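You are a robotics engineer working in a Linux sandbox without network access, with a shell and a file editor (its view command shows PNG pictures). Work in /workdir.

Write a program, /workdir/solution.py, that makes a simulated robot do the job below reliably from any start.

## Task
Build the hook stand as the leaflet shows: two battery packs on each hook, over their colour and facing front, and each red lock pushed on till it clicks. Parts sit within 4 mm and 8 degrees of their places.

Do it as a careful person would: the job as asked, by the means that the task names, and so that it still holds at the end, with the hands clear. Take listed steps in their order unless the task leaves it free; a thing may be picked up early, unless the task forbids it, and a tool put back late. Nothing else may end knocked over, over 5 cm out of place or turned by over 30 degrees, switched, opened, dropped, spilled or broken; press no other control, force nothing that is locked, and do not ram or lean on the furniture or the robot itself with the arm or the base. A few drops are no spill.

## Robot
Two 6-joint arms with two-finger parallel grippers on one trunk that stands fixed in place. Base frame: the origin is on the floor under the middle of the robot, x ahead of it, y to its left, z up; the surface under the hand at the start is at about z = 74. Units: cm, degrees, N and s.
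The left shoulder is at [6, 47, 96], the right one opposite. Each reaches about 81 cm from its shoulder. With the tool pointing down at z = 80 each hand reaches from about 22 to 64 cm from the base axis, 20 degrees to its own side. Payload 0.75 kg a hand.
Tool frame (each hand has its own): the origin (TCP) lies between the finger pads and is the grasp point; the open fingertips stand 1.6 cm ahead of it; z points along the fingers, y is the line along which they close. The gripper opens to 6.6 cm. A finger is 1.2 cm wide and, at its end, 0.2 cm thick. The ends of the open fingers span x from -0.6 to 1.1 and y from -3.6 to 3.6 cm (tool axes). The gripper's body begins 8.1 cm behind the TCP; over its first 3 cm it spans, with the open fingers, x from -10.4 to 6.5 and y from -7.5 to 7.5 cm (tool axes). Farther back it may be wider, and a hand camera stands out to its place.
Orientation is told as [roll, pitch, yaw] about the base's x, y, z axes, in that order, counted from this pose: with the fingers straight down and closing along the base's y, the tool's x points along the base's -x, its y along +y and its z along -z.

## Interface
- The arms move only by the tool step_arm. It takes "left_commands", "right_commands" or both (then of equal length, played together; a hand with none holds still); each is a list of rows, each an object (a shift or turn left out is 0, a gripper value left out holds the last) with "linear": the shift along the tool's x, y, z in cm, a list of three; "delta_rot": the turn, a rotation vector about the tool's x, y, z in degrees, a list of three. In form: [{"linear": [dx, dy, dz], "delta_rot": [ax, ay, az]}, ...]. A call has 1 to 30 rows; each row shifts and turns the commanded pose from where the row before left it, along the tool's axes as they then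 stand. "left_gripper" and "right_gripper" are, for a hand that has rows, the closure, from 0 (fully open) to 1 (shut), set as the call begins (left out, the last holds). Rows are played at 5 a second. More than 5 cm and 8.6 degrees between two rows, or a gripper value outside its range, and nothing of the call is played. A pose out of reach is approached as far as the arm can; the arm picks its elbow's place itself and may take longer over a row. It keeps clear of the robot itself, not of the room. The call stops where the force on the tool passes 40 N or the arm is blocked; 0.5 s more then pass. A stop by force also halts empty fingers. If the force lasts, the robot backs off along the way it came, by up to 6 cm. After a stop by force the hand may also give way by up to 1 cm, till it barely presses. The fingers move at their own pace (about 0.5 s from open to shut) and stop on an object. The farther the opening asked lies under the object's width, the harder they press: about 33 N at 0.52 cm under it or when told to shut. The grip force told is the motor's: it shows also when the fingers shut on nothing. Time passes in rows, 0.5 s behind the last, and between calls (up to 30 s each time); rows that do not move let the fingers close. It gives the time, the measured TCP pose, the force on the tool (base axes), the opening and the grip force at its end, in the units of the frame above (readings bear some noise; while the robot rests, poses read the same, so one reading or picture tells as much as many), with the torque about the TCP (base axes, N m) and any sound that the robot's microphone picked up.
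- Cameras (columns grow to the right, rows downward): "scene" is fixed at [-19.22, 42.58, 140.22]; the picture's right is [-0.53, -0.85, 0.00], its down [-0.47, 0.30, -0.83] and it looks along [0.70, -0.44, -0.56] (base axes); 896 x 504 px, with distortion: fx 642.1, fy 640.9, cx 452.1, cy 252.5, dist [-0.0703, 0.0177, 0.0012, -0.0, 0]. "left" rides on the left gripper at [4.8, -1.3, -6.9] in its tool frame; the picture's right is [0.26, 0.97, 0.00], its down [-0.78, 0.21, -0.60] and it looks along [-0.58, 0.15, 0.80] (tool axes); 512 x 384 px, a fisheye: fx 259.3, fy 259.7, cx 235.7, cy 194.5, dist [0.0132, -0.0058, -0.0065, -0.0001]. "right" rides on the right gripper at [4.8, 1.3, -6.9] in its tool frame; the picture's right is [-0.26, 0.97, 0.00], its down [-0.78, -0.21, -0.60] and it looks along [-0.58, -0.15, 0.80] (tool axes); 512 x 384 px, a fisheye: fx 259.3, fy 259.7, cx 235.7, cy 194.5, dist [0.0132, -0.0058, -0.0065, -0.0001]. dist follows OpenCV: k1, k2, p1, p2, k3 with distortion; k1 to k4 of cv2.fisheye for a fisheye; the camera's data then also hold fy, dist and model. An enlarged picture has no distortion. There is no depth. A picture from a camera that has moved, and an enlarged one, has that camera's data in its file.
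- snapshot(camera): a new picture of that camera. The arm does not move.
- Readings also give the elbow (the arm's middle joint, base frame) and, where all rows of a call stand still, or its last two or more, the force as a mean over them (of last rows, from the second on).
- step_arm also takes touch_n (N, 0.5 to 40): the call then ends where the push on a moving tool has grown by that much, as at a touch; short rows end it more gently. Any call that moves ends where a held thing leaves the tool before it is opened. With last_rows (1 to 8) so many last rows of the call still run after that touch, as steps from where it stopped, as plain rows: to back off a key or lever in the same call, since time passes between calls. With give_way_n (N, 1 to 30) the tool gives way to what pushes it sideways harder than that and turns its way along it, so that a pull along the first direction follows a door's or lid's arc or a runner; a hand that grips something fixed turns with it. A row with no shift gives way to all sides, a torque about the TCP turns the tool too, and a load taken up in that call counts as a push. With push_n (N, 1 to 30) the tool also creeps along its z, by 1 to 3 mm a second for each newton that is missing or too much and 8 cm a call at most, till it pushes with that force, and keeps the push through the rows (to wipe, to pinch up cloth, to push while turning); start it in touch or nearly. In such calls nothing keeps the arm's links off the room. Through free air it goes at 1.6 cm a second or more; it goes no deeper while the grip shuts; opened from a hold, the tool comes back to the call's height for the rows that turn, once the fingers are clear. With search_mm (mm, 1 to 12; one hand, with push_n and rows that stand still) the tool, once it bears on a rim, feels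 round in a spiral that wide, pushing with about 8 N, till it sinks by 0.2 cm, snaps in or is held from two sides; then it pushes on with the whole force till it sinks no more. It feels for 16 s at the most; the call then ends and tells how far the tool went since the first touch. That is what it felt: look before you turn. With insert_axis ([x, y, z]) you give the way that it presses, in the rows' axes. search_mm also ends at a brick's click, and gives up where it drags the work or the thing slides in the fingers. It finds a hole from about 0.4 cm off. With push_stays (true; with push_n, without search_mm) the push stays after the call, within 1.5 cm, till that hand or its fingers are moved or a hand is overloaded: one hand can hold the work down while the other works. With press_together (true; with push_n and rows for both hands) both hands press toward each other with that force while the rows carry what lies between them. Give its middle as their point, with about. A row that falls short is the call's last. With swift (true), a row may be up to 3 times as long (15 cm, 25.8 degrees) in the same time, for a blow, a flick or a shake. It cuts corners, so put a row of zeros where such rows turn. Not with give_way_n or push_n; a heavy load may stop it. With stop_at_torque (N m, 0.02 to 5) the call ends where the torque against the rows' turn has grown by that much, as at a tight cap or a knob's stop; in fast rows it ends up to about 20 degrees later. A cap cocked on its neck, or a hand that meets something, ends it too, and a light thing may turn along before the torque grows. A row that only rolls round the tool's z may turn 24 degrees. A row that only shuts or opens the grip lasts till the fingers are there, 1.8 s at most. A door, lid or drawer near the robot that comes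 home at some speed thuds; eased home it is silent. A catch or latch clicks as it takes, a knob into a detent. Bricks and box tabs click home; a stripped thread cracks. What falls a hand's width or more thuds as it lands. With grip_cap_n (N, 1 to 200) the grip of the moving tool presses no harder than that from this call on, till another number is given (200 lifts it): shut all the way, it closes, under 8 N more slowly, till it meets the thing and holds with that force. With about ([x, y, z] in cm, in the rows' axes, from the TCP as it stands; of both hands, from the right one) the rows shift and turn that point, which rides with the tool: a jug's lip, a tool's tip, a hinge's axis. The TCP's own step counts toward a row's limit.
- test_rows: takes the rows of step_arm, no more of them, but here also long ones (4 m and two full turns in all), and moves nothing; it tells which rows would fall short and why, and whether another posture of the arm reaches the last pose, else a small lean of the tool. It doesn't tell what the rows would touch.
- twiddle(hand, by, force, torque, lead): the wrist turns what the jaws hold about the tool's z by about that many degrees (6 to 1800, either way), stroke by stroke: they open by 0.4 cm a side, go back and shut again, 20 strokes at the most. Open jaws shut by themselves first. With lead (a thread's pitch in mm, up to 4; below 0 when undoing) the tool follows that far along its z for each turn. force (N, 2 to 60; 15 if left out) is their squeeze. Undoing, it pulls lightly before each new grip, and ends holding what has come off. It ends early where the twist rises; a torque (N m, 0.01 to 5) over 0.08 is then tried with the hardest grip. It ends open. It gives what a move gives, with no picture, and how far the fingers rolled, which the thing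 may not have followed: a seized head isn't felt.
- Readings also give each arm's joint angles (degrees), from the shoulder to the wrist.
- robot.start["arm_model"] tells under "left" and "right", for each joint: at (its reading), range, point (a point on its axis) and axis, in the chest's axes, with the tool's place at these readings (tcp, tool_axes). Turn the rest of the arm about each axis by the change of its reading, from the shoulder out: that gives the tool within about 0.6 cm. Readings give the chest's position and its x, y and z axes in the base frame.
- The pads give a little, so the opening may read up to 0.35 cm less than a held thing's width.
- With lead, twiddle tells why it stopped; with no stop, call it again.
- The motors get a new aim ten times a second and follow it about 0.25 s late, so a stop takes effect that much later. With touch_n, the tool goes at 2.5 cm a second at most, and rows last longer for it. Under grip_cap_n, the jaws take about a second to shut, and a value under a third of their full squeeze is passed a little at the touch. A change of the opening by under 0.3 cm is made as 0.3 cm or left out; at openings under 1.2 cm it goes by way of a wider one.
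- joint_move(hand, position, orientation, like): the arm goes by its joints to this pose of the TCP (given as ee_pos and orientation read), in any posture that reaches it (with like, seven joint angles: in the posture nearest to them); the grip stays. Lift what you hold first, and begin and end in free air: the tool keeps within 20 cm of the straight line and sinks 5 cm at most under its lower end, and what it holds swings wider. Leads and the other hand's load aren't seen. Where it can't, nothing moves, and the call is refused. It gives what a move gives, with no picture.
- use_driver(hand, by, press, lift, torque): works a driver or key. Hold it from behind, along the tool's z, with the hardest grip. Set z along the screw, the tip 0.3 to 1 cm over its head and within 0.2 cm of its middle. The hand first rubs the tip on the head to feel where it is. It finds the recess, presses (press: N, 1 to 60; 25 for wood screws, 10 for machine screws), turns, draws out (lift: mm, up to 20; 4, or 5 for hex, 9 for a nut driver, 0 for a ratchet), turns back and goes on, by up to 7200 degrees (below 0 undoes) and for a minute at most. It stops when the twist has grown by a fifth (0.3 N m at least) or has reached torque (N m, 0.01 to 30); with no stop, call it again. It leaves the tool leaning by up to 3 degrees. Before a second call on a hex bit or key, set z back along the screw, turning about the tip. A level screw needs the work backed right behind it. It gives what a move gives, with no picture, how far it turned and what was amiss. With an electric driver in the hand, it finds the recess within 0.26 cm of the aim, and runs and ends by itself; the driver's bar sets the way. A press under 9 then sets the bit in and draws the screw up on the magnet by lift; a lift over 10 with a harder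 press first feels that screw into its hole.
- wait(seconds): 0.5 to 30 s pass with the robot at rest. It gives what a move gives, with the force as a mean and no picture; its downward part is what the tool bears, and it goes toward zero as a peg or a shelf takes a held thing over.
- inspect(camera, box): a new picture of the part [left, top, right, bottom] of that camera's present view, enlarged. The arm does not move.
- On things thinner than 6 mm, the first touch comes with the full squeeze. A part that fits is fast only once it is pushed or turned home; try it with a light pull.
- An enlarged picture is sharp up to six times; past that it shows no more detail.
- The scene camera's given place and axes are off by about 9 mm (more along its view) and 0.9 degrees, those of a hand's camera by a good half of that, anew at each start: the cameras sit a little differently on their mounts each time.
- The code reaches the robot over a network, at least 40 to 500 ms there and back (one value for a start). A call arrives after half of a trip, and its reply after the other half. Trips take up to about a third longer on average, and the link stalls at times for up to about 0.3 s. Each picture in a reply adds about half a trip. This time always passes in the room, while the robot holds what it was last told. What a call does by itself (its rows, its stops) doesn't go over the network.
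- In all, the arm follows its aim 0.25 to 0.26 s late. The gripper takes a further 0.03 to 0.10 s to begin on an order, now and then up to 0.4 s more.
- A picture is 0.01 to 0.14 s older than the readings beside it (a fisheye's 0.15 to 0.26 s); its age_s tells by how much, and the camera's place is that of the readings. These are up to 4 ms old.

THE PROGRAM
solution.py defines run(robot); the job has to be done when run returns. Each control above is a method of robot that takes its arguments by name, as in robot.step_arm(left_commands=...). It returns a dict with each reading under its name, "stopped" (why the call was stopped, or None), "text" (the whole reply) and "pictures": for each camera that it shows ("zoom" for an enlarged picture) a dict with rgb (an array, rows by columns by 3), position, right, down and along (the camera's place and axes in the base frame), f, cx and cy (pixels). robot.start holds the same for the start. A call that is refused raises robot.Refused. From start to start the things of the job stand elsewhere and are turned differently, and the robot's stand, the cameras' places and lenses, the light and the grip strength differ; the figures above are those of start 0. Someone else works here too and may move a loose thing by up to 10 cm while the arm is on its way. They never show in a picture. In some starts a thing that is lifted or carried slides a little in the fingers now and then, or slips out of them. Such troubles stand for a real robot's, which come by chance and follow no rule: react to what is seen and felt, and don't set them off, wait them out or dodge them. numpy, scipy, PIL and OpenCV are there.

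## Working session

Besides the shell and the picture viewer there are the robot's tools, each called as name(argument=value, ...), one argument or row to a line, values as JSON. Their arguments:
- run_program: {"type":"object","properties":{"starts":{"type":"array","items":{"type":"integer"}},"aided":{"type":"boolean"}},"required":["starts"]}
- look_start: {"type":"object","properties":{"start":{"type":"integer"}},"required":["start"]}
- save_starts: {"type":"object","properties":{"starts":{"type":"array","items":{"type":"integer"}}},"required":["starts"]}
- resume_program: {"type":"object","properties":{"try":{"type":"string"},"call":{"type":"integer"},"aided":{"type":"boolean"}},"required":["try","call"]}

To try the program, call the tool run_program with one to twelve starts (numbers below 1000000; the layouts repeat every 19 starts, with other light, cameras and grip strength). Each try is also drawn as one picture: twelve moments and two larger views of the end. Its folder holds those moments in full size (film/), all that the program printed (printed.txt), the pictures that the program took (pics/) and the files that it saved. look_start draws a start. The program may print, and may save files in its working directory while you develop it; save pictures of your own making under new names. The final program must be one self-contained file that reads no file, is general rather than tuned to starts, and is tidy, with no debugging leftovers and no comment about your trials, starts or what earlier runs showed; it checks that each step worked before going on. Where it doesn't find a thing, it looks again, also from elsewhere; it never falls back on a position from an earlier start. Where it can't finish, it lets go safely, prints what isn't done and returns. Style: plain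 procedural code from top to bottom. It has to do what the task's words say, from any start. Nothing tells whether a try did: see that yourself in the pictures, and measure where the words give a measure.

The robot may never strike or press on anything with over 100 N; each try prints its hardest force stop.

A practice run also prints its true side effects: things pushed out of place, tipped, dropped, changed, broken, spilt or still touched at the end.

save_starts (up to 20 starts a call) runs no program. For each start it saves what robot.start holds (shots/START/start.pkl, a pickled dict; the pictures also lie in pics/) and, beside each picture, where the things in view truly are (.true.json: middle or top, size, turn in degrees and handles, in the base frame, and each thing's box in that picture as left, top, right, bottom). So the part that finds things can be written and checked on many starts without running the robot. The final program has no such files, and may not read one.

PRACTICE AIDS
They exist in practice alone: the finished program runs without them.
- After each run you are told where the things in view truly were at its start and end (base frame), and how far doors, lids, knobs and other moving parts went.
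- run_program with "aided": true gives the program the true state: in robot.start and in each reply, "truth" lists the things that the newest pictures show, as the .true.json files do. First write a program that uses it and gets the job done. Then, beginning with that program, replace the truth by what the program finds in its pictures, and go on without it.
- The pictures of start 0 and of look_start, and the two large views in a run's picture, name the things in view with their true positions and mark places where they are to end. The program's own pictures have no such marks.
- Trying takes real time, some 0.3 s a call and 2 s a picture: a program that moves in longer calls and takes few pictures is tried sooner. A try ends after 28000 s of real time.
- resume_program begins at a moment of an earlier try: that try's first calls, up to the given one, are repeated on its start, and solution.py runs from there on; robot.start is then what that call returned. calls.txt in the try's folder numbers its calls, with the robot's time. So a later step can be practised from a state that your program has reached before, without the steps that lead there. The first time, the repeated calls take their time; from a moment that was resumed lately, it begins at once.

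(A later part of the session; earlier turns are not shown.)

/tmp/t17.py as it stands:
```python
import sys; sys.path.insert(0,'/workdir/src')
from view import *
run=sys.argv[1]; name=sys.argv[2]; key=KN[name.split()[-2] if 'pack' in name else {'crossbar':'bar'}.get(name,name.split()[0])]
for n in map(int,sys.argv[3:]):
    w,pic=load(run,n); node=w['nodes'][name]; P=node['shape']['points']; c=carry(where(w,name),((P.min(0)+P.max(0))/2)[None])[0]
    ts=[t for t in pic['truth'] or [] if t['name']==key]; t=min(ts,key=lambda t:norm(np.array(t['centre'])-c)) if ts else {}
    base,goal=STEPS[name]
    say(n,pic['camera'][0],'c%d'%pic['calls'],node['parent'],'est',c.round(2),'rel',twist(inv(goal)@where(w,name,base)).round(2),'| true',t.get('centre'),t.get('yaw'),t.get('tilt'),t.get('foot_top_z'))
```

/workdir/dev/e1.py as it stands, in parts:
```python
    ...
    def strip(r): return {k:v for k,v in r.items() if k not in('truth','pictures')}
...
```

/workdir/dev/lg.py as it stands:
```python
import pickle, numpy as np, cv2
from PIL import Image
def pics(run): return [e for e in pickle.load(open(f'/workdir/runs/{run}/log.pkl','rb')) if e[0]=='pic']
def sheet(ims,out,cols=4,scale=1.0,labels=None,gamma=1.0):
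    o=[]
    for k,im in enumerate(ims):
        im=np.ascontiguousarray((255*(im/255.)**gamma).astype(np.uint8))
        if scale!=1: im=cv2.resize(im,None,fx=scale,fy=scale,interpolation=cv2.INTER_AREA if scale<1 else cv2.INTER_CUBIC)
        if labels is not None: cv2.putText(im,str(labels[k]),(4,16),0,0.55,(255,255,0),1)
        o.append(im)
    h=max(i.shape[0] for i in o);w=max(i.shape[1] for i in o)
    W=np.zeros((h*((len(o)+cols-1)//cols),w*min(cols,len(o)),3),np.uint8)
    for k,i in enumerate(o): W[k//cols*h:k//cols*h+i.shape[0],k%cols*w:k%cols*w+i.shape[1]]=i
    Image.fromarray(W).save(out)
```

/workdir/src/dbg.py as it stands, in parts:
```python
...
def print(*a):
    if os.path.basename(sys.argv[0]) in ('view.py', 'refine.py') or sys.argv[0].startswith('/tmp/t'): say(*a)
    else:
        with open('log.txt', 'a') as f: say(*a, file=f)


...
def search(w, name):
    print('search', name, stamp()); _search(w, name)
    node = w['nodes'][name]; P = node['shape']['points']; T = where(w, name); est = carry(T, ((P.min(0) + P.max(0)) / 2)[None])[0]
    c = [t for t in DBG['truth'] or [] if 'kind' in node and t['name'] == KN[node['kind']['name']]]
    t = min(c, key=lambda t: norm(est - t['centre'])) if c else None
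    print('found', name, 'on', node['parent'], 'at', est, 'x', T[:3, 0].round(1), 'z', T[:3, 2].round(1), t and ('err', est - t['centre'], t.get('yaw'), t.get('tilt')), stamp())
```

View /tmp/a.png

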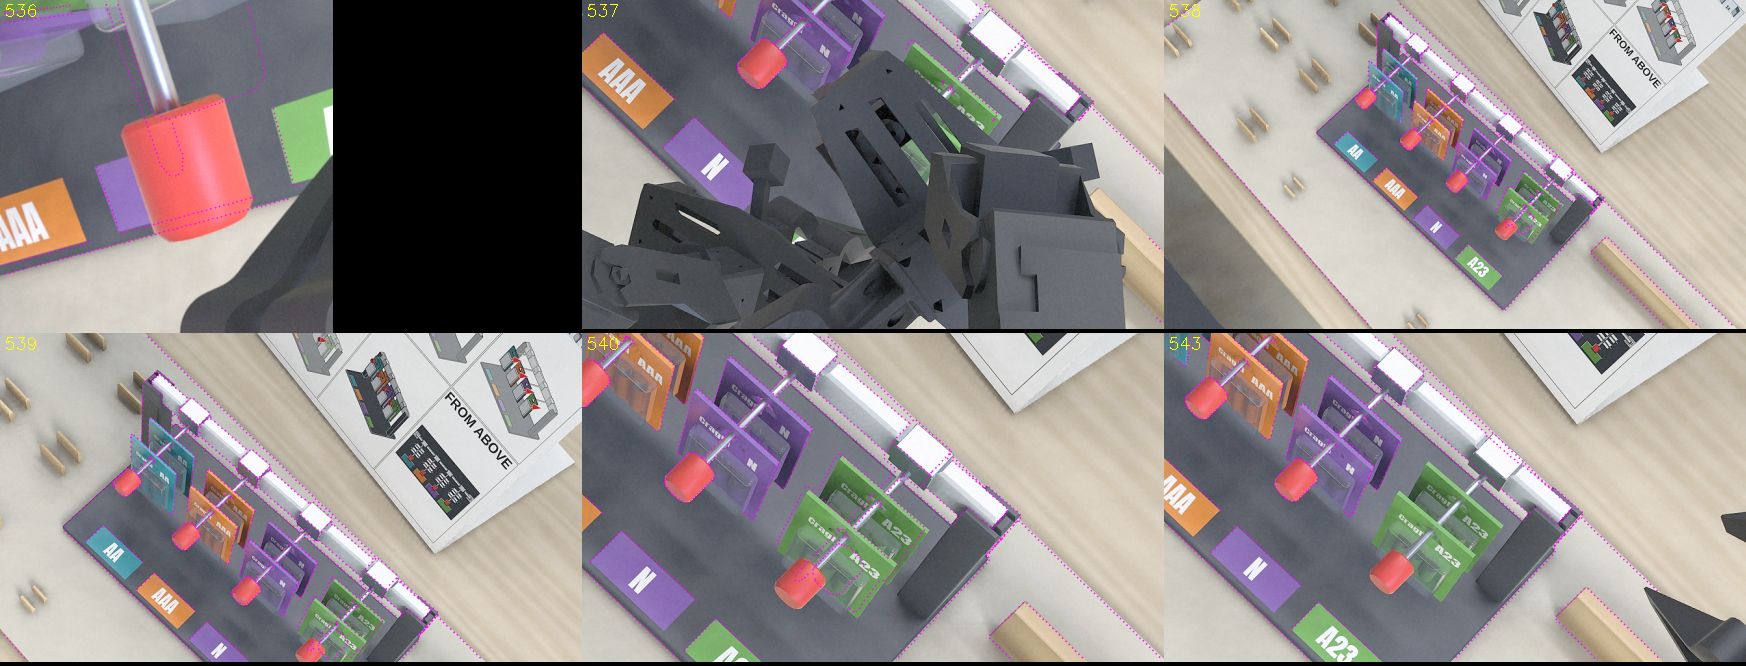

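```bash
cd /workdir; cat > /tmp/t22.py <<'E'
import sys,glob,re,numpy as np
np.set_printoptions(precision=2,suppress=True,linewidth=200)
S={}
for pat in sys.argv[1:]:
  for f in sorted(glob.glob('/workdir/runs/%s_*/log.txt'%pat)):
    cur=None
    for l in open(f):
        m=re.match(r'plan (.*?) (\d+\.\d|inf) (.*)',l)
        if m and (cur is None or cur['name']!=m.group(1) or cur['fin']):
            cur=dict(name=m.group(1),ent=[],pl=[],fin=None,run=f.split('/')[-2]); S.setdefault(m.group(1).split()[-2] if ' ' in m.group(1) else 'bar',[]).append(cur)
        if m: cur['g']=m.group(3).split(' width')[0]
        v=lambda: np.array(re.search(r'\[(.*?)\]',l).group(1).split(),float)
        if l.startswith('entered') and cur: cur['ent'].append(v())
        if l.startswith('placed') and cur: cur['pl'].append(v())
        if l.startswith('final') and cur: cur['fin']=l.strip()
for k,L in S.items():
    L=[c for c in L if c['ent']]
    print(k,len(L),'entries',np.bincount([len(c['ent']) for c in L]),'placed',np.bincount([len(c['pl']) for c in L]))
    for c in L:
        if len(c['ent'])>1 or len(c['pl'])!=1: print('  ',c['run'],c['name'],c['g'][-48:],'E',[e[:3].tolist() for e in c['ent']],'P',[p[[1,3,4,5]].tolist() for p in c['pl']] if k!='pack' else len(c['pl']))
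print(np.sort([c['ent'][-1][2] for c in S['hook'] if c['ent']]))
E
python /tmp/t22.py 020 022 023 | cut -c1-260
```

```text
bar 15 entries [ 0 11  3  1] placed [ 0 15]
   020_start24 crossbar l pt[0,0,1.6] z[1,-0.3,0] y[0,0,1] E [[-0.01, -0.1, 0.6], [0.03, -0.12, 0.62], [-0.15, -0.0, -0.17]] P [[-0.74, 0.02, -0.08, 0.3]]
   022_start24 crossbar l pt[0,0,1.6] z[1,-0.3,0] y[0,0,1] E [[0.05, -0.19, 0.7], [-0.06, -0.03, -0.09]] P [[-0.09, -0.01, -0.08, 0.05]]
   023_start41 crossbar r pt[0,7.4,1.4] z[0,-0.7,-0.7] y[1,0,0] E [[-0.04, -0.09, 0.23], [-0.03, -0.05, 0.03]] P [[0.03, 0.03, 0.05, -0.03]]
   023_start47 crossbar l pt[0,0,1.4] z[0,-0.5,-0.9] y[1,0,0] E [[0.06, -0.44, 2.69], [-0.02, 0.02, -0.19]] P [[-0.02, 0.01, 0.01, 0.0]]
hook 59 entries [ 0 52  5  2] placed [ 0 57  1  1]
   020_start24 hook 2 r pt[-5.8,0,-1.5] z[0.9,0.3,-0.4] y[0,0.7,0.7] E [[0.0, -0.15, 1.48], [-0.07, -0.06, -0.07]] P [[-0.63, -0.06, -0.01, 0.02]]
   020_start34 hook 1 r pt[-7.4,0,-1.4] z[0.6,0.6,-0.6] y[0,0.7,0.7] E [[-0.11, -0.26, 1.1], [-0.02, -0.09, -0.01]] P [[-0.42, 0.0, 0.05, 0.02]]
   020_start34 hook 3 r pt[-2.6,0,-1.5] z[0.6,0,-0.8] y[0,1,0] E [[0.02, 0.21, 0.53], [-0.05, -0.08, 0.06]] P [[-0.2, -0.03, -0.09, -0.01]]
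   022_start24 hook 2 r pt[-7.4,0,-1.4] z[0.5,0.6,-0.6] y[0,0.7,0.7] E [[-0.0, 0.22, 0.59], [-0.14, -0.15, 1.12], [-0.07, 0.04, -0.02]] P [[-0.02, 0.0, -0.02, 0.07]]
   023_start47 hook 3 r pt[-2.6,0,-1.5] z[0.4,0,-0.9] y[0,1,0] E [[-0.03, 0.08, 0.38]] P [[-7.31, -0.24, 0.11, 1.22], [-4.41, -0.13, 0.15, 1.02], [-2.88, -0.07, 0.16, 0.8]]
   023_start48 hook 2 r pt[-7.4,0,-1.4] z[0.6,0.6,-0.6] y[0,0.7,0.7] E [[-0.05, -0.03, -0.86], [-0.0, 0.13, -0.04]] P [[-0.19, 0.01, 0.07, 0.04]]
   023_start56 hook 3 r pt[-7.4,0,-1.4] z[0.6,0.3,-0.7] y[0,0.9,0.4] E [[-0.01, 0.06, 0.43], [-0.05, -0.03, 0.04]] P [[-0.41, -0.02, 0.06, 0.04]]
   023_start56 hook 4 l pt[-7.4,0,-1.4] z[0.9,-0.5,0] y[0,0,1] E [[0.48, 0.13, 1.4], [-0.06, -0.01, 1.56], [-0.02, 0.03, -0.18]] P [[-1.04, -0.06, -0.08, 0.77], [-0.28, -0.02, -0.04, 0.06]]
pack 107 entries [  0 107] placed [  0 106   1]
   023_start41 orange pack 2 l pt[0,0,3.4] z[0.7,0,-0.7] y[0,1,0] E [[-0.04, -0.11, -0.03]] P 2
lock 27 entries [ 0 22  2  2  0  0  1] placed [ 0 20  4  3]
   020_start21 lock 1 r pt[-0.1,0,0] z[0.6,0.6,-0.6] y[0,0.7,0.7] E [[-0.2, -0.06, 0.09], [-0.22, 0.14, -0.03]] P [[-0.15, -0.08, -0.07, 0.02], [-0.09, -0.06, -0.04, 0.03]]
   020_start24 lock 1 l pt[0,0,0] z[0,-1,0] y[1,0,0] E [[0.13, -0.04, 0.01], [0.04, -0.01, -0.05], [-0.96, -0.05, -0.11], [-0.95, -0.14, -0.13], [-0.94, -0.15, -0.12], [-0.98, -0.29, -0.11]] P [[-0.14, -0.07, 0.03, 0.01], [0.21, -0.06, 0.11, -0.02]]
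   020_start30 lock 1 r pt[-0.1,0,0] z[0.2,0,-1] y[0,1,0] E [[-0.12, -0.01, 0.02]] P [[0.46, -0.12, -0.05, 0.06], [-0.23, -0.1, 0.02, 0.01]]
   020_start34 lock 2 r pt[-0.1,0,0] z[0.2,0.4,-0.9] y[0,0.9,0.4] E [[-0.1, 0.06, 0.06], [0.16, -0.05, 0.05], [0.16, -0.08, 0.07]] P [[0.43, -0.07, -0.02, -0.02], [0.42, -0.06, 0.05, 0.1], [0.3, -0.06, 0.06, 0.07]]
   020_start36 lock 2 r pt[-0.1,0,0] z[0.2,0.4,-0.9] y[0,0.9,0.4] E [[0.01, -0.04, -0.0], [-0.2, 0.08, -0.01], [0.05, -0.05, 0.02]] P [[0.3, -0.07, 0.04, 0.05], [-0.01, -0.07, 0.04, -0.0], [0.13, -0.07, 0.01, 0.05]]
   022_start32 lock 1 r pt[-0.1,0,0] z[0.6,0,-0.8] y[0,1,0] E [[-0.49, 0.28, 0.1], [0.1, -0.06, 0.15]] P [[0.18, -0.09, -0.02, 0.09]]
   023_start41 lock 1 r pt[-0.1,0,0] z[0.6,0,-0.8] y[0,1,0] E [[-0.31, 0.12, -0.02]] P [[-0.07, -0.67, 0.27, -0.01], [-0.8, -0.65, -0.08, -0.04], [0.17, -0.11, -0.01, 0.02]]
   023_start48 lock 3 r pt[-0.1,0,0] z[0.6,0,-0.8] y[0,1,0] E [[-0.33, 0.14, 0.02]] P [[0.09, -0.64, 0.22, 0.04], [0.08, -0.05, -0.01, 0.02]]
[-0.35 -0.24 -0.21 -0.19 -0.18 -0.18 -0.17 -0.1  -0.1  -0.1  -0.1  -0.1  -0.08 -0.08 -0.07 -0.07 -0.06 -0.05 -0.05 -0.04 -0.04 -0.04 -0.04 -0.03 -0.03 -0.03 -0.02 -0.02 -0.02 -0.01 -0.01 -0.01 -0.01
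  0.01  0.01  0.01  0.02  0.03  0.04  0.04  0.06  0.06  0.06  0.07  0.07  0.07  0.09  0.09  0.11  0.11  0.11  0.11  0.11  0.13  0.17  0.19  0.3   0.3   0.38]
```

```bash
cd /workdir; python /tmp/t17.py 023_start47 crossbar 24 26 27 28 31 34 37 40 43 49 58 | cut -c1-200; python src/view.py 023_start47 fit 0.5 4 26 27 28 29 30 33 36 39 > /dev/null
```

```text
24 s c53 kit est [61.72 -9.31 75.63] rel [   1.37    0.09 -178.69   11.02   -9.37  -15.26] | true [61.3, -9.4, 75.5] -89.0 0 [74.0, 77.1]
26 r c60 right est [62.05 -9.43 78.59] rel [  19.15   -0.09 -178.27   11.69   -9.47  -12.27] | true [61.8, -9.6, 77.5] -90.0 14 [74.0, 81.1]
27 s c61 right est [62.05 -9.43 78.59] rel [  19.15   -0.09 -178.27   11.69   -9.47  -12.27] | true [61.8, -9.6, 77.6] -90.0 14 [74.0, 81.1]
28 r c64 right est [50.75  0.29 94.95] rel [-0.43  0.1   0.05 -0.03  0.16  4.04] | true [50.4, -0.8, 91.9] -90.0 23 [84.1, 99.6]
31 r c69 right est [50.69  0.02 94.49] rel [ 0.17  0.08  0.21 -0.1  -0.1   3.6 ] | true [50.3, -1.0, 91.8] -90.0 20 [84.8, 98.7]
34 r c74 right est [50.81  0.13 93.36] rel [0.09 0.03 0.03 0.02 0.02 2.48] | true [50.3, -0.9, 90.6] -90.0 20 [83.6, 97.6]
37 r c81 right est [50.82  0.1  92.06] rel [-0.21  0.18 -0.13  0.02 -0.02  1.18] | true [50.3, -1.0, 89.3] -90.0 20 [82.3, 96.4]
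40 r c87 right est [51.44 -0.73 94.57] rel [-0.21 -0.43 -0.57  0.66 -0.83  3.7 ] | true [50.8, -3.4, 89.5] -90.0 40 [77.9, 101.1]
43 s c94 right est [ 38.51 -42.43  95.93] rel [-84.56 -97.85  55.11 -11.16 -42.53   7.33] | true [38.7, -42.5, 96.2] -171.0 123 [81.9, 110.5]
49 r c103 right est [ 38.22 -42.54  95.51] rel [-84.2  -97.35  55.63 -11.42 -42.64   6.87] | true [38.5, -42.5, 96.0] -171.0 123 [81.7, 110.4]
58 r c121 left est [31.76 -8.34 83.82] rel [-35.53  34.3   26.9  -19.78  -9.65  -6.51] | true [31.3, -8.5, 83.8] -51.0 49 [76.0, 91.7]
```

View /tmp/a.png

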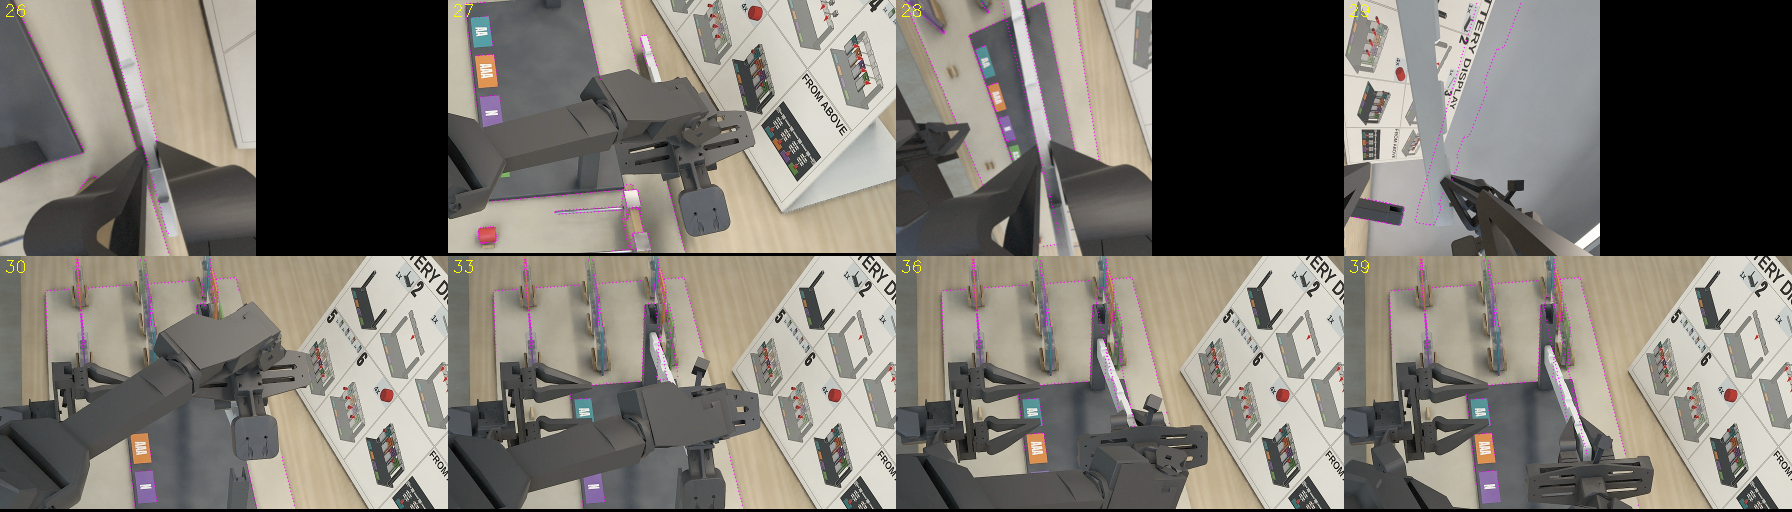

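```bash
cd /workdir; ls; wc -l src/*.py
```

```text
__pycache__
dev
mont.py
pics
runs
shots
solution.py
src
start0
   318 src/a_base.py
   373 src/b_vision.py
   449 src/c_motion.py
     6 src/crop.py
    95 src/d_job.py
   155 src/dbg.py
   255 src/e_steps.py
    28 src/errs.py
   240 src/f_fit.py
   235 src/g_search.py
   124 src/h_run.py
   100 src/mock.py
    49 src/refine.py
    21 src/slides.py
    36 src/view.py
     9 src/x_a.py
    29 src/x_b.py
    23 src/x_c.py
    14 src/x_d.py
    49 src/x_e.py
    40 src/x_f.py
  2648 total
```

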